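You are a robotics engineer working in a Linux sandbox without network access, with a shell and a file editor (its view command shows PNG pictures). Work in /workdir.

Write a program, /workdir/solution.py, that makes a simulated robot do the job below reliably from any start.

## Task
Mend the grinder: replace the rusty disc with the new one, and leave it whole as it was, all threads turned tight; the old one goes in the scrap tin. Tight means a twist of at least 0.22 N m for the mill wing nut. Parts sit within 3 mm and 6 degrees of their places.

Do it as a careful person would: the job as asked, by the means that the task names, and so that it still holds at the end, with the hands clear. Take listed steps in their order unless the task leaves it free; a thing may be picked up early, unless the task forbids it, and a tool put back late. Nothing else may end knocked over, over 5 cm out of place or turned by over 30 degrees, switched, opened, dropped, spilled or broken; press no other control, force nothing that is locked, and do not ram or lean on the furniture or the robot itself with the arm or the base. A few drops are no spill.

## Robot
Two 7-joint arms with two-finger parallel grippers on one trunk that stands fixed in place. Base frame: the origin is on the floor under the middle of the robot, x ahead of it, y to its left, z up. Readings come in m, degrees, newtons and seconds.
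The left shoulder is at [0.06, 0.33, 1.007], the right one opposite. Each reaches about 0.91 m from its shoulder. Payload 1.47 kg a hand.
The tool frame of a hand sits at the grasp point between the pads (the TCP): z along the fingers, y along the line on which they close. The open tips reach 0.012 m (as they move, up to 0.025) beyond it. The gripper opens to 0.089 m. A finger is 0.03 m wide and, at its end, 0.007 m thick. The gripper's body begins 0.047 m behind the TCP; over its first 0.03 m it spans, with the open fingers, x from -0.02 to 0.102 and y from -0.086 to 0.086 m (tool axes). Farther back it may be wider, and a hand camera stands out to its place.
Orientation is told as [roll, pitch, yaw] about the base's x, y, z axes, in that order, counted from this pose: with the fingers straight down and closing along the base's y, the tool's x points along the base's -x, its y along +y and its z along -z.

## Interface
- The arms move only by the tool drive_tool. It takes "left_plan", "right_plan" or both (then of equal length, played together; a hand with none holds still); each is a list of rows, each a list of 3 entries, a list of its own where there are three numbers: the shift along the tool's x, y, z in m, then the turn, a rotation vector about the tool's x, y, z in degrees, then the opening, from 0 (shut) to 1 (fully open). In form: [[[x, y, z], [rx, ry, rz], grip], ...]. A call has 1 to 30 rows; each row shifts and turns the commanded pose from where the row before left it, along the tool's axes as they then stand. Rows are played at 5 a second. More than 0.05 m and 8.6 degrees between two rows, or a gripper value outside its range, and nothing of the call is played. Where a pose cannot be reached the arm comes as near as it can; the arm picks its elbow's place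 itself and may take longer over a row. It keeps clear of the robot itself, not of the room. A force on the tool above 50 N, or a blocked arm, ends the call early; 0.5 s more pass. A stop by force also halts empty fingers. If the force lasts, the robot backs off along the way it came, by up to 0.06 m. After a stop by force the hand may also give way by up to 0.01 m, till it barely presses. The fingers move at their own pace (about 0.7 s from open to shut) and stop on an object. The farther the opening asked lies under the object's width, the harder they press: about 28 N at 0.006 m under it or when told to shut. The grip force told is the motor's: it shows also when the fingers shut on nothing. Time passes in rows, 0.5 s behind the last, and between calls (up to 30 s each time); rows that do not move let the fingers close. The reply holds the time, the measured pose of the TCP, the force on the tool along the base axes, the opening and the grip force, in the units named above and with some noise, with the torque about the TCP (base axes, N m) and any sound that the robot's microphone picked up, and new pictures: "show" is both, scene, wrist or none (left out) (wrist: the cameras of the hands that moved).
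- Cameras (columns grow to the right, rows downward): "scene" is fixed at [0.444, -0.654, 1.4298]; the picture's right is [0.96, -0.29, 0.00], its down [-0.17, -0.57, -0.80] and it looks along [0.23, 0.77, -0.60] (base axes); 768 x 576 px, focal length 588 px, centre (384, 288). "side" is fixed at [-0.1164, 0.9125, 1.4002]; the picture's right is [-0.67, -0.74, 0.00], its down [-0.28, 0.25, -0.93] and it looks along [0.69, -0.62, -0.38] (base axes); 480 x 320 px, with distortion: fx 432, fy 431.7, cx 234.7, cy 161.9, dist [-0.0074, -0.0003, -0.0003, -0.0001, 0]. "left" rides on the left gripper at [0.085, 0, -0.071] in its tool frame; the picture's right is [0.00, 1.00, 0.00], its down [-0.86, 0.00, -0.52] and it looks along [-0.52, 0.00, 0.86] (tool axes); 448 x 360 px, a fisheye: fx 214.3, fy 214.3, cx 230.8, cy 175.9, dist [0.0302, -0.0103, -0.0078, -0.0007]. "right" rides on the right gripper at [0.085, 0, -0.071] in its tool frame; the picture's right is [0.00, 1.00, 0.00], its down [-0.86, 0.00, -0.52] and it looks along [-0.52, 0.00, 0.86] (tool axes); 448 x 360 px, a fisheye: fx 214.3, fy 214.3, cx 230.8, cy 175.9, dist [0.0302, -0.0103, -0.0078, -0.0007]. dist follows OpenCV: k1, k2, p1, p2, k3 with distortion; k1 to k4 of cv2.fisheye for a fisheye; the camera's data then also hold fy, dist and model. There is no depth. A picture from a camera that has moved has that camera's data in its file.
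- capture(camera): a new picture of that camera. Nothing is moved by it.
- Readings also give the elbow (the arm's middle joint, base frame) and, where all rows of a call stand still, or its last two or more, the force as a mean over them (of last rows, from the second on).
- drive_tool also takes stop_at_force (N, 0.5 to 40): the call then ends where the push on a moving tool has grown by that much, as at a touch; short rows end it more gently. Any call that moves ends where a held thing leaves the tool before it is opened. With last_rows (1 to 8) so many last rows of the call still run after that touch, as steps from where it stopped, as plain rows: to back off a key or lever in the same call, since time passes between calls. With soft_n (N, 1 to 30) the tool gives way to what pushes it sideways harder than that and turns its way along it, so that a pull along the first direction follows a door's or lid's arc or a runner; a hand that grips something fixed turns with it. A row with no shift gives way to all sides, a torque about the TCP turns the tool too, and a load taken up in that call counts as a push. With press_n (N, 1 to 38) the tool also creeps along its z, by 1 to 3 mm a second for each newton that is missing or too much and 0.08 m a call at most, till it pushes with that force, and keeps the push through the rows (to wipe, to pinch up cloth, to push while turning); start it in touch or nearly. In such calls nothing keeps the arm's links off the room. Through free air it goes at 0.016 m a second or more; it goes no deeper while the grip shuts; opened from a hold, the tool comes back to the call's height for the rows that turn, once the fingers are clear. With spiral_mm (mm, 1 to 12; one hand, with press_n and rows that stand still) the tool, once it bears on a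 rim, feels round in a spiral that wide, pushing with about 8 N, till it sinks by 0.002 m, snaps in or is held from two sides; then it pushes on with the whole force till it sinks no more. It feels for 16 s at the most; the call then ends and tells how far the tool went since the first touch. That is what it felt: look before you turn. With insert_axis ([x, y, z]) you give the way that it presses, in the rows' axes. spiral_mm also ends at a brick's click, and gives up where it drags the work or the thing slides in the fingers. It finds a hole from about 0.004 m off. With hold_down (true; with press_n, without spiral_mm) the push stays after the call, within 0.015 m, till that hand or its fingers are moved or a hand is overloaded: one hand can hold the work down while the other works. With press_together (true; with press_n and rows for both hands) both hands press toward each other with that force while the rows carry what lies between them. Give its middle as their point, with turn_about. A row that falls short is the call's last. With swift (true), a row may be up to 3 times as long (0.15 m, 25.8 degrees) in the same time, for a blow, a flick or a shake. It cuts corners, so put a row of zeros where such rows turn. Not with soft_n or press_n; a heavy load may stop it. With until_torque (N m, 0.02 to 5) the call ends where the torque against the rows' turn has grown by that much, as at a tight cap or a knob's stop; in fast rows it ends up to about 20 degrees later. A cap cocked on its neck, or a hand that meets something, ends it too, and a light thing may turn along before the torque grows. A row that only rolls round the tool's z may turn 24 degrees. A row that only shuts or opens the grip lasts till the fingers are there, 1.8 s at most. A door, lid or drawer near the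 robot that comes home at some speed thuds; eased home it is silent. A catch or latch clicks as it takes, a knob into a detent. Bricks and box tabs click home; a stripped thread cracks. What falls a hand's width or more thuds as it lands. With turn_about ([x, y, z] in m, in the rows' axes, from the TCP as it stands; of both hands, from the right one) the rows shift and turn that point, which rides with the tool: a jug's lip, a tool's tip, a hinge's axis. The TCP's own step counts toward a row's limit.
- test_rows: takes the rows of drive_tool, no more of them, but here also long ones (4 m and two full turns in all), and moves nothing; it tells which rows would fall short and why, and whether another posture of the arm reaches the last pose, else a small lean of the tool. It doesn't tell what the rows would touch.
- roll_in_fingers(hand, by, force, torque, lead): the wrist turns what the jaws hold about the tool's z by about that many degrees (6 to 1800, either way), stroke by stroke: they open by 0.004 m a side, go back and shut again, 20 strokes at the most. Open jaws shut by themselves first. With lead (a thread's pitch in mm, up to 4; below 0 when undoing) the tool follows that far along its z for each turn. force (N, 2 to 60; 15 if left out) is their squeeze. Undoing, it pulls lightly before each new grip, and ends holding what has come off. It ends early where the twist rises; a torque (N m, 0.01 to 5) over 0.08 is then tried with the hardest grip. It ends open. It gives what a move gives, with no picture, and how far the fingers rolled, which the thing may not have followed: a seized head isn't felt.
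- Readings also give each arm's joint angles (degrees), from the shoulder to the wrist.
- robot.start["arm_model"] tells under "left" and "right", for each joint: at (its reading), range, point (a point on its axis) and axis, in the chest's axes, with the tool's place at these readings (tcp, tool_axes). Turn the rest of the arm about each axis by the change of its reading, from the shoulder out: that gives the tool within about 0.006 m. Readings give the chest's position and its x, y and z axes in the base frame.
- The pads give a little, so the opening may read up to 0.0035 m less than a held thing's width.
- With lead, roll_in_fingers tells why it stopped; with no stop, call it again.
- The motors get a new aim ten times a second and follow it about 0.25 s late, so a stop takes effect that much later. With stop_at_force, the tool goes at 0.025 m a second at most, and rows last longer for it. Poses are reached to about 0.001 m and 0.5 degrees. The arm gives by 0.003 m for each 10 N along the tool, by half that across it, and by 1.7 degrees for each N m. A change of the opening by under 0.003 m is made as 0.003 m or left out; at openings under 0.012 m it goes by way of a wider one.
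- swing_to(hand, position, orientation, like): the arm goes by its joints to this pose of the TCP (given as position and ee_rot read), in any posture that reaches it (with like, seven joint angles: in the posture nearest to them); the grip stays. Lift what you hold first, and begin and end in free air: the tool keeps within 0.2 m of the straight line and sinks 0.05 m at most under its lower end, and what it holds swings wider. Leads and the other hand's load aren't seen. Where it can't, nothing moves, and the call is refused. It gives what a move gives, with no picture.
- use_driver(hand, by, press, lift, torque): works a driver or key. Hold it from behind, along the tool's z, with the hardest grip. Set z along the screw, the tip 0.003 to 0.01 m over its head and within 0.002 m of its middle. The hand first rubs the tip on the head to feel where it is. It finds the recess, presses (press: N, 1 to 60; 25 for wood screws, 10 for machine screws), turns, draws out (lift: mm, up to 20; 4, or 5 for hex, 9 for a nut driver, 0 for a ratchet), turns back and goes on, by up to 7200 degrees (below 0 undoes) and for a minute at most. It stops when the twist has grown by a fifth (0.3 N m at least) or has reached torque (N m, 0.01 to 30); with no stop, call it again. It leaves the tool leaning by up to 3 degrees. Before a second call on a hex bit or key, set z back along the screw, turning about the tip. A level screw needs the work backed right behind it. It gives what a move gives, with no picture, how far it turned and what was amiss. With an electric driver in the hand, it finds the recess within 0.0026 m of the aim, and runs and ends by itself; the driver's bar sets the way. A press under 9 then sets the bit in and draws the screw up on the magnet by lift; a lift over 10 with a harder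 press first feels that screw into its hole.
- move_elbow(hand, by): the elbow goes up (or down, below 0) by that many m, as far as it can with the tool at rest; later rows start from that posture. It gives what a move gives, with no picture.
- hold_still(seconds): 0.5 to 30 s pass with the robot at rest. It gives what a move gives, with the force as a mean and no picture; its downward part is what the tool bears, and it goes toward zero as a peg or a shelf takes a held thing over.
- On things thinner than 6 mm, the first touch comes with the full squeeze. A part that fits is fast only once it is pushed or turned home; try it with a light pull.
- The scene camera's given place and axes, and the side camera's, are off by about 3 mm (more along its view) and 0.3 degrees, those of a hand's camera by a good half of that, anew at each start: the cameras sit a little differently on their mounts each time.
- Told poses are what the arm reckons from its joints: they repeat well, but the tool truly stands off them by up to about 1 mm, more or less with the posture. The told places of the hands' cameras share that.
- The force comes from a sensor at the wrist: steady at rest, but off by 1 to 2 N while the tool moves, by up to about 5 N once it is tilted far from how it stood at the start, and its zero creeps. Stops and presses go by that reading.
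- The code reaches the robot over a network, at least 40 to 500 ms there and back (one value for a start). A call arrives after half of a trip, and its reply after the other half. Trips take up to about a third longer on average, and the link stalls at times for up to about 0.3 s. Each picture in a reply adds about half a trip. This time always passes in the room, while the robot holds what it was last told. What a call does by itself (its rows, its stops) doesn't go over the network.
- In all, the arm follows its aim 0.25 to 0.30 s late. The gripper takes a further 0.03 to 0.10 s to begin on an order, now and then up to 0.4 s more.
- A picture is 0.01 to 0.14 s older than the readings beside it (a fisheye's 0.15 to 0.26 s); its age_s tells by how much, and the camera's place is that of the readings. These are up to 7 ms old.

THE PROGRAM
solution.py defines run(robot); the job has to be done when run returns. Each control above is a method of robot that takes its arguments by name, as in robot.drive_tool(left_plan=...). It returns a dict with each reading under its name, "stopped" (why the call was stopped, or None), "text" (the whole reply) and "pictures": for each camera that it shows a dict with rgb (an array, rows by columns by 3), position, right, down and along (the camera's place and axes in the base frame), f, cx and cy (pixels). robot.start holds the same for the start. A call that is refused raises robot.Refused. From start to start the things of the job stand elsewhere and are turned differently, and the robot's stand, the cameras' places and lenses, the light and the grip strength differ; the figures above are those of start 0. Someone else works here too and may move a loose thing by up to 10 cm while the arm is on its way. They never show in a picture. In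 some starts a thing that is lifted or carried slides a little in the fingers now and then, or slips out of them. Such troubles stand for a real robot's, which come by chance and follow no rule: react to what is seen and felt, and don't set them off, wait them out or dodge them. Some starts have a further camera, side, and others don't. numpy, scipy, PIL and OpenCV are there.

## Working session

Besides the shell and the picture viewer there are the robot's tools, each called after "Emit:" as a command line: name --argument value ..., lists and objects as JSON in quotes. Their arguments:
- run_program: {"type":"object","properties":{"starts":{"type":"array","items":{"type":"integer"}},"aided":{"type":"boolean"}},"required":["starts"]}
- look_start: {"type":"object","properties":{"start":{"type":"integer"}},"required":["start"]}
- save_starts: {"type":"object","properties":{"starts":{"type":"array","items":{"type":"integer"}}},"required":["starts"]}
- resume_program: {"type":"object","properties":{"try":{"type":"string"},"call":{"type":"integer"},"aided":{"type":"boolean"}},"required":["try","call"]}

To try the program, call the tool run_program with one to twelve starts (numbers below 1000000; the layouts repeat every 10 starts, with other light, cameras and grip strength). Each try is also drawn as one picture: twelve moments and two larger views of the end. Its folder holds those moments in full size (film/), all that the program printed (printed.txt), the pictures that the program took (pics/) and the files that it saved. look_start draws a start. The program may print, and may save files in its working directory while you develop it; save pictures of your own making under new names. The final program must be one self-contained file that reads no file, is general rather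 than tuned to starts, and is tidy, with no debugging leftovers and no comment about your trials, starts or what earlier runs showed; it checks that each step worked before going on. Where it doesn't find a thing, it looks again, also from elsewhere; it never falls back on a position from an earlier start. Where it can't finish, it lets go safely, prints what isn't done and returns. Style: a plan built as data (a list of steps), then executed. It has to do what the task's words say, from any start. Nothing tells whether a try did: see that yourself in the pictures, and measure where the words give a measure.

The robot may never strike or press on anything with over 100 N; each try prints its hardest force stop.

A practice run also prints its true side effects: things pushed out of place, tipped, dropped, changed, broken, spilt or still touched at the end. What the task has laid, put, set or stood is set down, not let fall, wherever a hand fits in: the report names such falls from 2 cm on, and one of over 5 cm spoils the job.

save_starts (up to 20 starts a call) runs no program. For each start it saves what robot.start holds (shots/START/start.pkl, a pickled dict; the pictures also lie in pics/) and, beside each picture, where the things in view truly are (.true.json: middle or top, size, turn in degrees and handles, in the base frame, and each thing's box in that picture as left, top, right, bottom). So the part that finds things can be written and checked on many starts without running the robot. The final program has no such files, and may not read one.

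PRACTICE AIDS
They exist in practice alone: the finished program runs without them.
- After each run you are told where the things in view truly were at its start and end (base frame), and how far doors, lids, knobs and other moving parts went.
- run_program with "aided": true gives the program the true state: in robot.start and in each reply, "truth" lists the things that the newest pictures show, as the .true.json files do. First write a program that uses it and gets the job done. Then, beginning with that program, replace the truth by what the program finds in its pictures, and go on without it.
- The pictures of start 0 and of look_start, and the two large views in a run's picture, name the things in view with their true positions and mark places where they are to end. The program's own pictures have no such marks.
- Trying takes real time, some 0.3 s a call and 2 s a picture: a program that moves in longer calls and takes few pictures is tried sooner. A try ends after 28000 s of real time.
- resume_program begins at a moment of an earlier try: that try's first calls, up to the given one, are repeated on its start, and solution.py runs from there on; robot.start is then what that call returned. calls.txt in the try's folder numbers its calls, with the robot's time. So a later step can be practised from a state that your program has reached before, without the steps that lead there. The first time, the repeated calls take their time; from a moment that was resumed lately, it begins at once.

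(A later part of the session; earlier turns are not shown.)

```bash
cd /workdir/dev; sed -n 1,380p src/e.py
```

```text
# ---------------------------------------------------------------- the job

SPARE_OPENING = 0.018


class Grip:
    """A way to take a part: the TCP is lift above the point z on its axis, at one of these yaws from the part's."""

    def __init__(self, yaws, z, width, lift=0.0, leans=range(-28, 29, 7)):
        self.yaws, self.z, self.width, self.lift, self.leans = np.array(yaws), z, width, lift, leans
        self.hand = hand_shape(width + SPARE_OPENING, whole=True)

    def point(self, pose):
        return pose.put(self.z * UP) + self.lift * UP


def side_grips(z, width, height, lift):
    """Grips of a part on its side: across its axis with its top toward the camera, or else by its two ends."""
    return [Grip((90,), z, width, lift, ()), Grip((75, 105), z, width, lift, ()),
            Grip((0, 180), height / 2, height, lift)]


# The best grip comes first.
GRIPS = {NUT: [Grip((0, 180), 0.027, 0.0168), Grip((90, 270), 0.028, 0.037)],            # by its hub; by its wing tips
         YOKE: [Grip((0, 180), 0.026, 0.024), Grip(range(0, 360, 15), 0.035, 0.0215)],   # by its bar; by its boss
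         CUP: [Grip(range(0, 360, 15), 0.027, 0.026)],
         DISC: [Grip(range(30, 360, 60), 0.037, 0.028)]}
SIDE_GRIPS = {NUT: side_grips(0.02, 0.0364, 0.0216, 0.0165), YOKE: side_grips(0.025, 0.0215, 0.034, 0.017),
              CUP: side_grips(0.02, 0.026, 0.016, 0.013)}
BY_HUB = GRIPS[NUT][0]


@dataclass(eq=False)
class Part:
    name: str
    shape: Shape
    material: str
    seat: Pose       # its place in the grinder
    entry: float     # how far above its seat it first meets the shaft or the studs
    symmetry: float  # the turn after which it looks the same
    mounted: bool = True
    rise: float = 0.0  # how high it stands over its seat, when mounted
    pose: Pose = None  # where it was last seen, when not
    spot: Pose = None  # a place on the board that is kept free for it
    lost: bool = False

    @property
    def on_side(self):
        return not self.mounted and self.pose is not None and self.pose.tilt > 45

    @property
    def grips(self):
        return GRIPS[self.shape][:1] if self.mounted else (SIDE_GRIPS if self.on_side else GRIPS)[self.shape]


@dataclass
class Grasp:
    stance: np.ndarray
    grip: Grip
    yaw: float   # the tool's, counted from the part's
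    room: float  # round the hand


def make_parts():
    def seat(z, x=0):
        return Pose((x * MM, 0, z * MM))

    parts = [
        Part("first wing nut", NUT, "steel", seat(126, -STUD_X), 0.016, 180),
        Part("second wing nut", NUT, "steel", seat(126, STUD_X), 0.016, 180),
        Part("yoke", YOKE, "red", seat(118), 0.024, 180),
        Part("thrust cup", CUP, "brass", seat(100), 0.006, 15),
        Part("rusty disc", DISC, "rust", seat(79), 0.027, 60),
        Part("new disc", DISC, "steel", seat(79), 0.027, 60, mounted=False),
    ]
    return {part.name: part for part in parts}


LOOKOUTS = [stance((0.56, y, 1.03), 170, (25, 0)) for y in (0.16, 0.38, -0.02)]
GOOD_FIT = 0.55      # share of edge points met, from which a thing counts as seen
SURE_FIT = 0.72
SAFE_HEIGHT = 0.195  # of the TCP over the board: a held part clears the grinder
LOW_HEIGHT = 0.085   # the same, for everything else on the board
HOVER = 0.032        # over a grasp, for a close look
PAST_WINGS = 0.05    # the opening at which the jaws turn round a wing nut
MAX_LEAN = 15
STEEP = 68           # the lean at which a part that was taken on its side stands well enough to fall upright
MIN_ROOM, AMPLE_ROOM = 2 * MM, 20 * MM
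SEATED = 4 * MM
PITCH = 1.25 * MM
THREAD = 8 * MM      # how far a nut runs from its first thread to its seat
SNUG, TIGHT = 0.14, 0.34  # N m; the latter has a margin over the 0.22 asked for
BOARD_THICKNESS = 0.01
TIN_SIZE, TIN_FLOOR, TIN_RIM = np.array([0.15, 0.13]), 0.004, 0.022


class Job:
    def __init__(self, robot):
        self.arms = self.left, self.right = Arm(robot, "left"), Arm(robot, "right")
        self.parts = make_parts()
        self.grinder = self.home = self.board = self.tin = None
        self.blocked = []  # points where something unknown was felt

    # ------------------------------------------------------------ what is where

    @property
    def level(self):
        return self.grinder.p[2]

    def place_of(self, part):
        return (self.grinder * part.seat).moved(part.rise * UP) if part.mounted else part.pose

    def assembly(self):
        return [(BODY, Pose())] + [(p.shape, p.seat.moved(p.rise * UP)) for p in self.parts.values() if p.mounted]

    def solids(self, but=None, view=None):
        """Everything known as [(shape, pose)], apart from one thing; a held part only for a view of it."""
        loads = [arm.load for arm in self.arms]
        solids = [] if but is BODY else [(BODY, self.grinder)]
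        solids += [(p.shape, self.place_of(p)) for p in self.parts.values()
                   if p is not but and p not in loads and not p.lost and self.place_of(p)]
        if view:
            solids += [(arm.load.shape, arm.tool * arm.held) for arm in self.arms if arm.load and arm.load is not but]
        return solids

    def obstacles(self, but):
        """Points on everything but this part."""
        solids = self.solids(but) + [(TIN, self.tin)] * (self.tin is not None)
        return np.vstack([pose.put(shape.points) for shape, pose in solids] + self.blocked)

    def on_board(self, p):
        """How far inside the board's edge a point is."""
        return cv2.pointPolygonTest(self.board, (float(p[0]), float(p[1])), True)

    def in_tin(self, p, margin=0.0):
        return self.tin is not None and np.all(np.abs(self.tin.inverse().put(p)[:2]) < TIN_SIZE / 2 - margin)

    def floors(self, p):
        """The levels at which a thing may lie here."""
        if self.in_tin(p):
            return [self.level + TIN_FLOOR]
        return [self.level] + [self.level - BOARD_THICKNESS] * (self.on_board(p) < 0.01)

    def other(self, arm):
        return self.right if arm is self.left else self.left

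    # ------------------------------------------------------------ seeing

    def spot_grinder(self, view):
        """Find the whole grinder by its red yoke; how large it looks tells how far it is."""
        eye = view.camera.p
        for patch, length, _ in view.patches("red", eye[2] - 0.25, bridge=25)[:3]:
            tops = [eye + (patch.p - eye) * shown / length for shown in np.arange(0.11, 0.172, 0.004)]
            poses = [Pose(top - 0.124 * UP, yaw=patch.yaw + angle) for top in tops for angle in (-2, 2, 178, 182)]
            pose = view.match(BODY, poses, grid(0.016, 0.0025))
            pose, share = fit([view], self.assembly(), pose, ANY_HEIGHT, reaches=(5, 4, 3, 2, 2))
            if share > GOOD_FIT:
                self.grinder = pose
                return True
        return False

    def sight_grinder(self, view, radius=0.006):
        others = self.solids(BODY, view)
        pose = view.match(BODY, turned(self.grinder, np.arange(-radius, radius * 1.01, 0.006) * 500),
                          grid(radius, max(0.0015, radius / 40)), others)
        pose, share = fit_one(view, BODY, pose, LEVEL, [(s, pose * at) for s, at in self.assembly()[1:]] + others)
        seen = share > GOOD_FIT and view.in_sight(pose.put(BODY.points), []).mean() > 0.3
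        if seen:
            self.grinder = pose
        return seen

    def sight_mounted(self, view, part):
        """Look for a part on its shaft or studs; notes how high it stands, and how a nut's wings are turned."""
        others, seat = self.solids(part, view), self.grinder * part.seat
        poses = turned(seat, range(0, 180, 6)) if part.shape is NUT else [seat]
        pose = view.match(part.shape, poses, np.outer(np.arange(-MM, part.entry + 2 * MM, MM), UP), others)
        pose, share = fit_one(view, part.shape, pose, (0.3, 0.3, 3, 0, 0, 0 if part.shape is CUP else 5), others)
        if part.shape is CUP:  # its edges are faint against rust, but nothing else has its tint
            share = max(share, view.tinted(CUP, pose, part.material)[0])
        if share < (SURE_FIT if part.lost and part.shape is NUT else GOOD_FIT):
            return False
        if part.shape is NUT:
            part.seat = Pose(part.seat.p, yaw=pose.yaw - self.grinder.yaw)
        rise = pose.p[2] - seat.p[2]
        part.mounted, part.lost, part.rise = True, False, rise if rise > SEATED else 0.0
        return True

    def fit_loose(self, view, part, seed, others):
        """The best fit of a part that rests near the seed, upright or on its side: its score and its pose."""
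        found = [(0.0, seed)]
        for z, (shape, rest) in product(self.floors(seed.p), [(part.shape, Pose()), *ON_SIDE[part.shape]]):
            angles = np.arange(0, 360, 10) if rest.tilt else np.arange(0, part.symmetry, 6)
            if shape is YOKE:
                angles = np.add.outer((0, 180) if rest.tilt else 0, range(-6, 7, 3)).ravel()
            poses = [Pose((*seed.p[:2], z), yaw=seed.yaw + angle) * rest for angle in angles]
            pose = view.match(shape, poses, grid(0.015, 0.0015), others)
            pose, share = fit_one(view, shape, pose, LEVEL if view.mount.any() else NEAR_LEVEL, others)
            points = pose.put(shape.points)
            apart = min(other.gap(at.inverse().put([points.mean(0)])) for other, at in others) > 2 * MM
            if apart and view.in_sight(points, others).mean() > 0.6:
                merged = view.tinted(shape, pose, part.material)[1]  # a piece of some larger thing may fit as well
                score = share - merged * (1 if part.lost else 0.5) - 0.04 * bool(rest.tilt)
                found.append((score, Pose((*pose.p[:2], z + rest.p[2]), pose.R)))
        return max(found, key=itemgetter(0))

    def sight_loose(self, view, part):
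        """Look for a part off the grinder, first where it was, then wherever its tint shows."""
        others = self.solids(part, view)
        size = np.ptp(part.shape.points, axis=0)
        thin, bridge = {DISC: (6, 3), YOKE: (3, 25), CUP: (3, 3), NUT: (2, 5)}[part.shape]
        patches = view.patches(part.material, self.level + size[2] / 2, others, thin, bridge)
        seeds = [seed for seed, length, _ in patches if 0.35 < length / size[0] < 1.6 and self.on_board(seed.p) > -0.15]
        if part.pose:
            last = Pose(part.pose.put(size[2] / 2 * UP), yaw=part.pose.yaw)
            seeds = [last] + sorted(seeds[:10], key=lambda seed: norm(seed.p - last.p))
        score, pose = GOOD_FIT, None
        for seed in seeds[:8]:
            if score < SURE_FIT:
                score, pose = max((score, pose), self.fit_loose(view, part, seed, others), key=itemgetter(0))
        if pose:
            part.pose, part.mounted, part.lost = pose, False, False
        return pose is not None

    def sight_part(self, view, part):
        """Look for a part where it is thought to be; a lost one may have fallen onto its seat, if that is open."""
        covered = any(p.mounted and p.shape is not NUT and p.seat.p[2] >= part.seat.p[2] for p in self.parts.values())
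        if part.mounted or (part.lost and not covered):
            if self.sight_grinder(view) and self.sight_mounted(view, part):
                return True
        return not part.mounted and self.sight_loose(view, part)

    def sight_tin(self, view):
        others = self.solids(view=view)
        for patch, length, _ in view.patches("blue", self.level + TIN_RIM, bridge=15)[:2]:
            seeds = turned(Pose((*patch.p[:2], self.level), yaw=patch.yaw), (-4, 0, 4, 86, 90, 94))
            pose = view.match(TIN, seeds + [self.tin] * (self.tin is not None), grid(0.04, 0.003), others)
            pose, share = fit_one(view, TIN, pose, NEAR_LEVEL, others)
            if length > 0.08 and share > 0.8 and view.in_sight(pose.put(TIN.points), others).mean() > 0.35:
                self.tin = Pose((*pose.p[:2], self.level), pose.R)
                return True
        return False

    def sight_held(self, arm, view):
        """Measure how the part lies in the jaws.

        On a small part a slide down the fingers looks like a shift across them; if large, it is taken for a slide.
        """
        shape, axes, before = arm.load.shape, view.tool.R, view.tool * arm.held
        poses = turned(before, {NUT: range(-24, 25, 6), YOKE: (-3, 0, 3)}.get(shape, [0]))
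        turns = {CUP: (0.3, 0, 0), NUT: (0.3, 1, 8), YOKE: (0.3, 1, 2), DISC: (0.3, 1, 0.3)}[shape]

        def measure(across, down):
            shifts = np.meshgrid(across * np.linspace(-1, 1, 9), np.linspace(-4, 4, 11), down * np.linspace(0, 2, 5))
            pose = view.match(shape, poses, np.stack(shifts, -1).reshape(-1, 3) * MM @ axes.T)
            return fit_one(view, shape, pose, (across, 1.5, down, *turns), axes=axes)

        small = shape in (CUP, NUT)
        pose, share = measure(3, 0.1 if small else 3)
        if small and (share < 0.7 or abs((pose.p - before.p) @ axes[:, 0]) > 1.8 * MM):
            slid, slid_share = measure(0.3, 3)
            if slid_share > share - 0.05:
                pose, share = slid, slid_share
        if share > GOOD_FIT:
            arm.held = view.tool.inverse() * pose
        return share > GOOD_FIT

    def search(self, arm, name, sight, last_place=None):
        """Look from one place after another till sight(view) finds the thing."""
        spots = [s * (1, arm.side, 1, arm.side, 1, 1) for s in LOOKOUTS]
        if last_place:
            over = np.r_[last_place.p[:2], self.level + SAFE_HEIGHT]
            spots = [arm.drawn_in(stance(over, arm.easy_yaw(over) + d)) for d in (0, 100, -100)] + spots
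        for spot in spots:
            self.travel(arm, spot)
            if sight(arm.look()):
                return
        raise Setback(f"the {name} is nowhere to be seen")

    def find_grinder(self):
        """Look for the grinder afresh. Where someone else has put it, that is its place from now on."""
        before = self.grinder
        self.search(self.left, "grinder", lambda view: self.sight_grinder(view, 0.11), before)
        if self.home is not None and norm(self.grinder.p - before.p) > 0.02:
            self.home = self.home + self.grinder.p - before.p

    def find_part(self, part):
        place = self.place_of(part)
        if part.mounted:
            self.find_grinder()
        part.pose, part.mounted, part.lost = place, False, True
        arm = self.left if place.p[1] > -0.05 else self.right
        try:
            self.search(arm, part.name, lambda view: self.sight_part(view, part), place)
        except Setback:
            if norm(place.p[:2] - self.grinder.p[:2]) > 0.2:
                raise
            self.make_room(part)
            self.search(arm, part.name, lambda view: self.sight_part(view, part), place)

    # ------------------------------------------------------------ moving about

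    def rest(self, arm):
        home = stance((0.38, 0.38 * arm.side, 1.06), np.clip(arm.aim[3], *(150 * np.array([-1, 1]) + 180 * arm.side)))
        if norm(arm.aim[:3] - home[:3]) > 0.02:
            self.travel(arm, home)

    def travel(self, arm, goal):
        """Go up, across and down, no higher than what stands on the way calls for. Steep leans change aloft."""
        if goal[0] > 0.45:
            self.rest(self.other(arm))
        start = arm.aim
        if self.grinder is None or (norm(goal[:2] - start[:2]) < 0.01 and norm(goal[3:] - start[3:]) < 10):
            return arm.go(goal)
        near = norm(along(start[:2], goal[:2], 0.01) - self.grinder.p[:2]).min() < 0.23
        z = self.level + (SAFE_HEIGHT if near or max(norm(start[4:]), norm(goal[4:])) > 45 else LOW_HEIGHT)

        def way_up(s):
            high = arm.drawn_in(raised(s, z - s[2])) if s[2] < z else s
            return [high, arm.drawn_in(stance(high[:3], high[3]))] if norm(s[4:]) > 45 else [high]

        arm.go(*way_up(start), *way_up(goal)[::-1], goal)

    def clearance(self, hand, s, points):
        """The room round the hand on its way down to this stance, and from whatever stands beyond the board."""
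        tool = pose_of(s)
        corners = np.maximum(tool.put(np.vstack(hand.hulls[-4:-1]))[:, :2], (self.grinder.p[0], -np.inf))
        near = np.vstack([points[norm(points[:, :2] - s[:2]) < 0.16 + 0.003 * norm(s[4:])], s[:3] - UP])
        lowered = np.vstack([near - drop * UP for drop in (0, 0.03, 0.06, 0.09, 0.12)])
        return min(hand.gap(tool.inverse().put(lowered)), 0.07 + min(map(self.on_board, corners)), AMPLE_ROOM)

    def grasp_for(self, arm, part, planned=None):
        """The best grasp of a part: with room round the hand, little lean, an easy wrist and little change of plan."""
        pose, points = self.place_of(part), self.obstacles(part)
        easy, options = arm.easy_yaw(pose.p), []
        for grip in part.grips:
            p, yaws = grip.point(pose), easy + wrap(pose.yaw + grip.yaws - easy)
            for yaw in yaws[np.abs(yaws - easy) < 160]:
                forward = turn([0, 0, yaw])[:2, 0]
                outward = forward * np.sign(forward @ arm.outward(p))
                least = norm(arm.leaned(stance(p, yaw), outward)[4:])
                for lean in [least] + [k for k in grip.leans if not part.mounted]:
                    s = stance(p + corner_dip(lean) * UP, yaw, lean * outward)
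                    effort = abs(lean) + abs(yaw - easy) / 60 + 20 * part.grips.index(grip)
                    effort += norm(s[3:] - planned.stance[3:]) / 3 if planned else 0
                    if lean == least or arm.spare_reach(s) > 0:
                        options.append((effort, Grasp(s, grip, yaw - pose.yaw, AMPLE_ROOM)))
        best, least_cost = None, np.inf
        for effort, grasp in sorted(options, key=lambda option: option[0]):
            if effort < least_cost:
                if not part.mounted:
                    grasp.room = self.clearance(grasp.grip.hand, grasp.stance, points)
                cost = effort + (AMPLE_ROOM - grasp.room) / MM + 100 * (grasp.room < MIN_ROOM)
                if cost < least_cost:
                    best, least_cost = grasp, cost
        return best

    def landing(self, arm, part):
        """How a part is set down with the tool at yaw 0: its pose, and the holds [(hand, tool)] that need room there.

        A part on its side is stood up if the hold allows it, and else laid where the next hold will allow it.
        """
        best = (SIDE_GRIPS if part.on_side and arm.load is part else GRIPS)[part.shape][0]

        def best_hold(pose):
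            return best.hand, pose_of(stance(best.point(pose), pose.yaw + best.yaws[0]))

        if arm.load is not part:
            rest = Pose(yaw=-best.yaws[0])
            return rest, [best_hold(rest)]
        rights = part.on_side and arm.held.R[0, 2] > 0.7
        if part.on_side:
            rest = part.shape.resting(pose_of(stance((0, 0, 0), 0, (-STEEP * rights, 0))).R @ arm.held.R)
        else:
            rest = Pose(yaw=-stance_of(arm.held.inverse(), 0)[3])
        holds = [(hand_shape(arm.width + SPARE_OPENING, whole=True), rest * arm.held.inverse())]
        return rest, holds + [best_hold(rest)] * bool(part.on_side and not rights)

    def free_spot(self, arm, part, wish):
        """A pose on bare board for a part, as near to the wish as there is room, and the tool's yaw there."""
        kept = [p.spot.put(p.shape.points) for p in self.parts.values() if p.spot and p is not part]
```

```bash
cd /workdir/dev; sed -n 381,900p src/e.py
```

```text
        seats = [(self.grinder * p.seat).put(p.shape.points) for p in self.parts.values()]
        points = np.vstack([self.obstacles(part), *seats, *kept])
        nearest, (rest, holds) = cKDTree(points[:, :2]), self.landing(arm, part)
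        places = [p for p in self.grinder.p + grid(0.6, 0.01) if self.on_board(p) > 0.025 and not self.in_tin(p)
                  and arm.spare_reach(stance(p + LOW_HEIGHT * UP, 0)) > 0]
        for gap, edge, room in ((0.015 if part.shape is DISC else 0.036, 0.008, 0.015), (0.012, -0.01, 0.015),
                                (0.006, -0.025, 0.006)):
            for p in sorted(places, key=lambda p: norm(p[:2] - wish[:2])):
                easy = arm.easy_yaw(p)
                for yaw in easy + np.array([0, 30, -30, 60, -60, 90, -90]):
                    spot = Pose(p, yaw=yaw)
                    outline = (spot * rest).put(part.shape.points)[:, :2]
                    if nearest.query(outline)[0].min() > gap and min(map(self.on_board, outline)) > edge:
                        stances = [(hand, stance_of(spot * tool, yaw)) for hand, tool in holds]
                        if all(abs(s[3] - easy) < 155 and arm.spare_reach(s) > 0
                               and self.clearance(hand, s, points) > room for hand, s in stances):
                            return spot * rest, yaw
        raise Setback(f"there is no free place for the {part.name}")

    def carrying_to(self, arm, pose, near_yaw):
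        """The stance that brings the held part to this pose, or to one that looks the same."""
        options = [stance_of(alike * arm.held.inverse(), near_yaw)
                   for alike in turned(pose, np.arange(0, 360, arm.load.symmetry))]
        return min(options, key=lambda s: abs(s[3] - near_yaw))

    # ------------------------------------------------------------ taking and leaving parts

    def reach_for(self, arm, part):
        """Look at the part from close by, then put the open jaws round it."""
        planned = self.grasp_for(arm, part)
        for _ in range(6):
            if planned.room < MIN_ROOM:
                self.make_room(part)
                planned = self.grasp_for(arm, part)
                continue
            arm.opening = planned.grip.width + SPARE_OPENING
            self.travel(arm, arm.drawn_in(raised(planned.stance, HOVER)))
            seen = self.sight_part(arm.look(), part)
            if not seen:
                self.find_part(part)
            grasp = self.grasp_for(arm, part, planned)
            change = grasp.stance - planned.stance
            if (seen and grasp.room >= MIN_ROOM and grasp.grip is planned.grip
                    and norm(change[:2]) < 0.008 and norm(change[3:]) < 25):
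                break
            planned = grasp
        else:
            raise Setback(f"the hand doesn't get at the {part.name}")
        arm.go(raised(grasp.stance, 0.025))
        if arm.feel(grasp.stance, 4) and arm.now[2] > grasp.stance[2] + 2.5 * MM:
            raise Setback(f"the fingers met something beside the {part.name}")
        return grasp

    def take(self, arm, part, grasp):
        """Shut the jaws on a part and lift it free."""
        if arm.opening:
            arm.jaws(0)
        if abs(arm.width - grasp.grip.width) > 0.003:
            raise Setback(f"the fingers missed the {part.name}")
        part.pose = self.place_of(part)
        held = arm.tool.inverse() * part.pose.moved(rotvec=(0, 0, arm.now[3] - grasp.yaw - part.pose.yaw))
        arm.load, arm.held = part, held.moved((0, -held.put(grasp.grip.z * UP)[1], 0))
        mounted, part.mounted = part.mounted, False
        if arm.feel(raised(arm.aim, 0.005 + max(part.entry - part.rise, 0) * mounted), 10):
            part.mounted = mounted
            self.let_go(arm)
            raise Setback(f"the {part.name} doesn't come free")

    def pick(self, arm, part):
        """Get a part into the jaws, upright: a nut is run off its stud, and what lies on its side is stood up first."""
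        for _ in range(4):
            if arm.load is not part:
                grasp = self.reach_for(arm, part)
                if part.mounted and part.shape is NUT and part.rise < THREAD + SEATED:
                    self.unscrew(part, grasp)
                self.take(arm, part, grasp)
            if not part.on_side:
                return
            self.set_down(arm, self.parking)
        raise Setback(f"the {part.name} doesn't stay upright")

    def let_go(self, arm):
        """Open the jaws and draw the hand back over the part."""
        if arm.load:
            arm.load.pose, arm.load = arm.tool * arm.held, None
        if not arm.opening:
            arm.jaws(arm.width + SPARE_OPENING)
        arm.go(arm.drawn_in(raised(arm.aim, HOVER)))

    def set_down(self, arm, wish):
        part = arm.load
        pose, yaw = self.free_spot(arm, part, wish)
        part.spot = None
        self.travel(arm, raised(self.carrying_to(arm, pose, yaw), 0.025))
        if not part.on_side:
            self.sight_held(arm, arm.look())
        goal = self.carrying_to(arm, pose, arm.aim[3])
        arm.go(raised(goal, 0.022))
        if not arm.feel(raised(goal, -0.008), 2.5) or arm.now[2] > goal[2] + 0.007:
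            self.blocked.append(pose.put(part.shape.points))
            raise Setback(f"the {part.name} didn't meet the board")
        self.let_go(arm)
        if not self.sight_loose(arm.look(), part):
            self.find_part(part)

    def bring_to(self, arm, part):
        """If the part lies too far for this arm, have the other one put it nearer."""
        other = self.other(arm)
        if arm.load is not part and (other.load is part or norm(self.grasp_for(arm, part).stance[4:]) > MAX_LEAN):
            self.pick(other, part)
            self.set_down(other, arm.shoulder)

    def insert(self, part, depth):
        """Put a part on its shaft or studs, till it rests this high over its seat."""
        arm, home = self.left, depth + min(part.entry - depth - 0.003, 0.006)
        if not arm.load:
            self.draw_near()
        self.bring_to(arm, part)
        self.pick(arm, part)

        def over_seat(height):
            near_yaw = 180 if part.symmetry == 180 else self.grinder.yaw % 360 - 90
            return self.carrying_to(arm, (self.grinder * Pose(part.seat.p)).moved(height * UP), near_yaw)

        def rise():
            return (arm.tool * arm.held).p[2] - self.level - part.seat.p[2]

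        for _ in range(3):
            if arm.spare_reach(over_seat(part.entry + 0.004)) < -0.005:
                self.set_down(arm, self.parking)
                raise Setback(f"the {part.name} couldn't be brought over its seat")
            self.travel(arm, arm.drawn_in(over_seat(part.entry + 0.012)))
            part.pose = arm.tool * arm.held
            view = arm.look()
            if not self.sight_held(arm, view):
                self.set_down(arm, self.parking)
                raise Setback(f"the {part.name} lay askew in the fingers")
            if not self.sight_grinder(view):
                self.find_grinder()
                continue
            arm.go(over_seat(part.entry + 0.004))
            arm.feel(over_seat(depth - 0.004), 3.5)
            if rise() > home:
                arm.play([arm.aim] * 3, press_n=6, spiral_mm=3)
            if rise() < home:
                part.mounted, part.rise = True, depth
                return self.let_go(arm)
            arm.feel(raised(arm.aim, part.entry + 0.005 - rise()), 10)
        raise Setback(f"the {part.name} doesn't go on")

    def confirm_seated(self, part):
        if not self.sight_part(self.left.look(), part):
            self.find_part(part)
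        if not part.mounted or part.rise:
            raise Setback(f"the {part.name} doesn't sit in its place")

    def slide_grinder(self, shift):
        """Take the whole grinder by its yoke, or else by its disc, and slide it over the board."""
        arm = self.left
        handles = [part for part in self.parts.values() if part.mounted and part.shape in (YOKE, DISC)]
        if not handles:
            raise Setback("the grinder has nothing on it to pull it by")
        start = self.reach_for(arm, handles[0]).stance
        arm.jaws(0)
        arm.feel(arm.drawn_in(start + np.r_[shift + 0.002 * unit(shift), 0, 0, 0, 0]), 25)
        self.grinder = self.grinder.moved(np.r_[arm.now[:2] - start[:2], 0])
        self.let_go(arm)
        if not self.sight_grinder(arm.look()):
            self.find_grinder()

    def stud_reach(self, shift=(0, 0, 0)):
        """The reach to spare over the farther stud, were the grinder shifted like this, and that stud's place."""
        studs = self.grinder.moved(shift).put([(x * MM, 0, SAFE_HEIGHT + 0.005) for x in (-STUD_X, STUD_X)])
        return min(((self.left.spare_reach(stance(p, 0)), p) for p in studs), key=itemgetter(0))

    def make_room(self, part):
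        """Slide the grinder away from a part that lies too close to it, or may lie hidden under it."""
        things = [(p.shape, p.pose) for p in self.parts.values() if not (p.mounted or p.lost)] + [(TIN, self.tin)]
        body = self.grinder.put(BODY.points)

        def gaps(shift):
            back = self.grinder.moved(shift).inverse()
            return np.array([BODY.gap((back * pose).put(shape.points)) for shape, pose in things])

        def distance(shift):
            to_body = norm((body + shift - part.pose.p)[:, :2])
            return to_body.min() + to_body.mean()

        least = np.minimum(gaps(0 * UP), 0.015) - MM
        for shift in sorted(grid(0.08, 0.01), key=distance, reverse=True):
            p = self.grinder.p + shift
            if (distance(shift) > distance(0) + 0.02 and norm(p - self.home) < 0.14 and p[0] < self.home[0] + 0.01
                    and self.on_board(p) > 0.06 and self.stud_reach(shift)[0] > -0.002
                    and all(np.all(gaps(k * shift) > least) for k in np.linspace(1, 0.1, 10))):
                return self.slide_grinder(shift[:2])
        raise Setback(f"the grinder can't be slid clear of the {part.name}")

    def stroke(self, axis, yaw, angle, **options):
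        """Turn a wing nut from this yaw on, following its thread. axis is the TCP's place, and is kept true."""
        arm = self.left
        start = stance(axis, yaw)
        if abs(arm.aim[3] - yaw) > 5:
            arm.jaws(PAST_WINGS)
            arm.go(start)
        if arm.opening:
            arm.jaws(0)
        if abs(arm.width - BY_HUB.width) > 0.004:
            raise Setback("the fingers lost the wing nut")
        stopped = arm.play(arm.line(raised(start, PITCH * angle / 360, angle), angle=22.5), **options)
        axis += np.r_[0.1 * MM * np.clip(arm.force[:2], -5, 5), PITCH * (arm.now[3] - yaw) / 360]
        return stopped

    def unscrew(self, nut, grasp):
        """Run a nut off its stud. One that fell onto its first thread is locked there till it has been turned on."""
        arm, axis, yaw = self.left, grasp.stance[:3].copy(), grasp.stance[3]
        locked = nut.rise > THREAD / 2
        for count in range(26):
            low, high = arm.yaw_range
            if locked:
                self.stroke(axis, yaw + 180 * (yaw - 45 < low), -45, until_torque=SNUG)
                yaw = arm.now[3]
            yaw -= 180 * (yaw - 180 > low)
            guard = {"until_torque": SNUG} if count or nut.rise else {}
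            locked = self.stroke(axis, yaw, min(180, high - yaw), **guard)
            yaw, nut.rise = arm.now[3], axis[2] - self.level - nut.seat.p[2] - BY_HUB.z
            if nut.rise > 0.8 * THREAD and not arm.feel(raised(arm.aim, 0.004), 2, step=0.001):
                nut.rise += 0.004
                return
        raise Setback(f"the {nut.name} doesn't come off its thread")

    def tighten(self, axis):
        """Turn a snug nut on by small steps, feeling the twist at rest after each. Tells whether it came tight."""
        arm = self.left
        yaw = arm.aim[3] + 180 * (arm.aim[3] - arm.yaw_range[0] < 85)
        for _ in range(25):
            self.stroke(axis, yaw, -3)
            yaw = arm.aim[3]
            if arm.twist > TIGHT and np.median([arm.twist, arm.twist_at_rest(), arm.twist_at_rest()]) > TIGHT:
                return True
        return False

    # ------------------------------------------------------------ the steps

    def survey(self):
        def sight(view):
            if self.spot_grinder(view):
                self.board = board_outline(view, self.grinder, self.solids())
            if self.board is not None:
                self.sight_loose(view, disc)
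                self.sight_tin(view)
            return self.board is not None

        disc = self.parts["new disc"]
        self.search(self.left, "grinder", sight)
        if not disc.pose:
            self.search(self.left, disc.name, lambda view: self.sight_loose(view, disc))
        if not self.tin:
            self.search(self.right, "scrap tin", self.sight_tin)

    def measure(self):
        """Three views from all round tell how the camera sits on the hand; a touch on the knob tells the height."""
        arm, views = self.left, []
        over = self.grinder.p + (SAFE_HEIGHT + 0.005) * UP
        for yaw in arm.easy_yaw(over) + np.array([-100, 0, 100]):
            self.travel(arm, arm.drawn_in(stance(over, yaw)))
            views.append(arm.look())
        if not all(self.sight_grinder(view, 0.012) for view in (views[0], views[2], views[1])):
            self.search(arm, "grinder", self.spot_grinder)
            raise Setback("the grinder isn't where it was seen")
        self.grinder, share = fit(views, self.assembly(), self.grinder, ANY_HEIGHT, reaches=(8, 6, 4, 3, 2, 2),
                                  mount_play=MOUNT_PLAY)
        if share < GOOD_FIT:
            raise Setback("the views of the grinder don't agree")
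        touch = arm.leaned(stance(self.grinder.p + (KNOB_TOP * MM + tip_length(0)) * UP, arm.aim[3]))
        arm.opening = 0
        arm.go(raised(touch, 0.02), raised(touch, 0.012))
        if not arm.feel(raised(touch, -0.009), 2, step=0.0015):
            raise Setback("the fingers didn't meet the grinder's knob")
        error = arm.now[2] - touch[2]
        arm.mount[2] -= error / MM
        self.grinder = self.grinder.moved(error * UP)
        self.home = self.grinder.p
        arm.go(raised(touch, 0.015))

    def draw_near(self):
        """Slide the grinder toward the arm as far as it takes to work on both nuts from straight above."""
        for _ in range(3):
            spare, far = self.stud_reach()
            if spare > -0.003:
                return
            self.slide_grinder((spare - 0.005) * self.left.outward(far))
        raise Setback("the grinder stays out of reach")

    @property
    def parking(self):
        return self.grinder.p + (-0.05, 0.2, 0)

    def keep_spots(self):
        """Share out the bare board, the large parts first."""
        if self.arm_for_tin() is self.right:
            disc = self.parts["rusty disc"]
            disc.spot = self.free_spot(self.left, disc, self.right.shoulder)[0]
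        yoke = self.parts["yoke"]
        yoke.spot = self.free_spot(self.left, yoke, self.parking)[0]

    def take_off(self, name):
        part = self.parts[name]
        if part.mounted:
            self.draw_near()
        self.bring_to(self.left, part)
        self.pick(self.left, part)
        self.set_down(self.left, self.parking)

    def take_off_old_disc(self):
        arm, disc = self.left, self.parts["rusty disc"]
        if disc.mounted:
            self.pick(arm, disc)
        if self.arm_for_tin() is arm:
            self.scrap()
        else:
            self.pick(arm, disc)
            self.set_down(arm, self.right.shoulder)

    def put_on(self, name):
        part = self.parts[name]
        if not part.mounted or part.rise:
            self.insert(part, 0)
        self.confirm_seated(part)

    def screw_on(self, name):
        arm, nut = self.left, self.parts[name]
        if not nut.mounted or nut.rise > THREAD + SEATED:
            self.insert(nut, THREAD)
        grasp = self.reach_for(arm, nut)
        if not nut.mounted:
            raise Setback(f"the {name} fell off its stud")
        axis, yaw = grasp.stance[:3].copy(), grasp.stance[3]
        for _ in range(22):
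            low, high = arm.yaw_range
            yaw += 180 * (yaw + 180 < high)
            axis[2] = max(axis[2], self.level + nut.seat.p[2] + BY_HUB.z)
            if self.stroke(axis, yaw, -min(180, yaw - low), until_torque=SNUG) and self.tighten(axis):
                break
            yaw = arm.now[3]
        else:
            raise Setback(f"the {name} doesn't come tight")
        self.let_go(arm)
        self.confirm_seated(nut)

    def put_back(self):
        for _ in range(3):
            shift = (self.home - self.grinder.p)[:2]
            if norm(shift) < 0.015:
                return
            self.slide_grinder(shift)
        raise Setback("the grinder doesn't go back to its place")

    def over_tin(self, arm):
        p = self.tin.p + (TIN_FLOOR + GRIPS[DISC][0].z) * UP
        return arm.leaned(stance(p - np.r_[0.005 * arm.outward(p), 0], arm.easy_yaw(p)))

    def arm_for_tin(self):
        left, right = (norm(self.over_tin(arm)[4:]) for arm in self.arms)
        return self.left if left <= max(10, right) else self.right

    def scrap(self):
        disc = self.parts["rusty disc"]
        if not (self.left.load or self.right.load) and self.in_tin(disc.pose.p, 0.04):
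            return
        arm = self.arm_for_tin()
        self.bring_to(arm, disc)
        self.pick(arm, disc)
        for _ in range(4):
            planned = self.over_tin(arm)
            self.travel(arm, arm.drawn_in(raised(planned, 0.06)))
            view = arm.look()
            if not self.sight_tin(view):
                self.search(arm, "scrap tin", self.sight_tin, self.tin)
            elif norm(self.over_tin(arm)[:2] - planned[:2]) < 0.015:
                break
        else:
            raise Setback("the scrap tin doesn't keep its place")
        self.sight_held(arm, view)
        goal = self.over_tin(arm)
        goal[:2] += self.tin.p[:2] - 0.005 * arm.outward(goal) - (pose_of(goal) * arm.held).p[:2]
        goal[2] += self.level + TIN_FLOOR - (pose_of(goal) * arm.held).put(DISC.points)[:, 2].min()
        arm.go(arm.drawn_in(raised(goal, 0.03)))
        if not arm.feel(raised(goal, -0.008), 2.5) or arm.now[2] > goal[2] + 0.008:
            raise Setback("the rusty disc didn't meet the tin's floor")
        self.let_go(arm)
        view = arm.look()
        self.sight_tin(view)
        if not self.sight_loose(view, disc):
            self.find_part(disc)
        if not self.in_tin(disc.pose.p, 0.04):
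            raise Setback("the rusty disc doesn't lie in the tin")

    def stand_clear(self):
        for arm in self.arms:
            self.rest(arm)

    # ------------------------------------------------------------ after a setback

    def recover(self):
        """Empty jaws open and draw back, and a lost part is looked for; a part that is held stays held."""
        for arm in self.arms:
            if self.grinder and arm.aim[0] > 0.45 and not arm.load:
                self.let_go(arm)
        for part in self.parts.values():
            if part.lost:
                self.find_part(part)

    def give_up(self):
        """Set down what is held and take the hands clear, as far as that goes."""
        for arm in self.arms:
            with suppress(Setback, arm.robot.Refused):
                if arm.load:
                    self.set_down(arm, arm.aim)
                elif arm.aim[0] > 0.45:
                    self.let_go(arm)
            with suppress(Setback, arm.robot.Refused):
                self.rest(arm)


PLAN = [
    ("find the grinder, the new disc and the scrap tin", Job.survey),
    ("measure the grinder", Job.measure),
    ("bring the grinder within reach", Job.draw_near),
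    ("choose places for the parts", Job.keep_spots),
    ("take off the first wing nut", Job.take_off, "first wing nut"),
    ("take off the second wing nut", Job.take_off, "second wing nut"),
    ("take off the yoke", Job.take_off, "yoke"),
    ("take off the thrust cup", Job.take_off, "thrust cup"),
    ("take off the rusty disc", Job.take_off_old_disc),
    ("put on the new disc", Job.put_on, "new disc"),
    ("put on the thrust cup", Job.put_on, "thrust cup"),
    ("put on the yoke", Job.put_on, "yoke"),
    ("screw the first wing nut tight", Job.screw_on, "first wing nut"),
    ("screw the second wing nut tight", Job.screw_on, "second wing nut"),
    ("put the rusty disc in the scrap tin", Job.scrap),
    ("slide the grinder back to its place", Job.put_back),
    ("take the hands clear", Job.stand_clear),
]
ATTEMPTS = 5


def run(robot):
    job = Job(robot)
    for index, (words, step, *arguments) in enumerate(PLAN):
        for attempt in range(ATTEMPTS):
            try:
                if attempt:
                    job.recover()
                step(job, *arguments)
                break
            except (Setback, robot.Refused) as setback:
                print(f"{words}: {setback}")
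        else:
            job.give_up()
            print("Not done: " + "; ".join(entry[0] for entry in PLAN[index:]))
            return
    print("The grinder is mended and the rusty disc lies in the scrap tin.")
```

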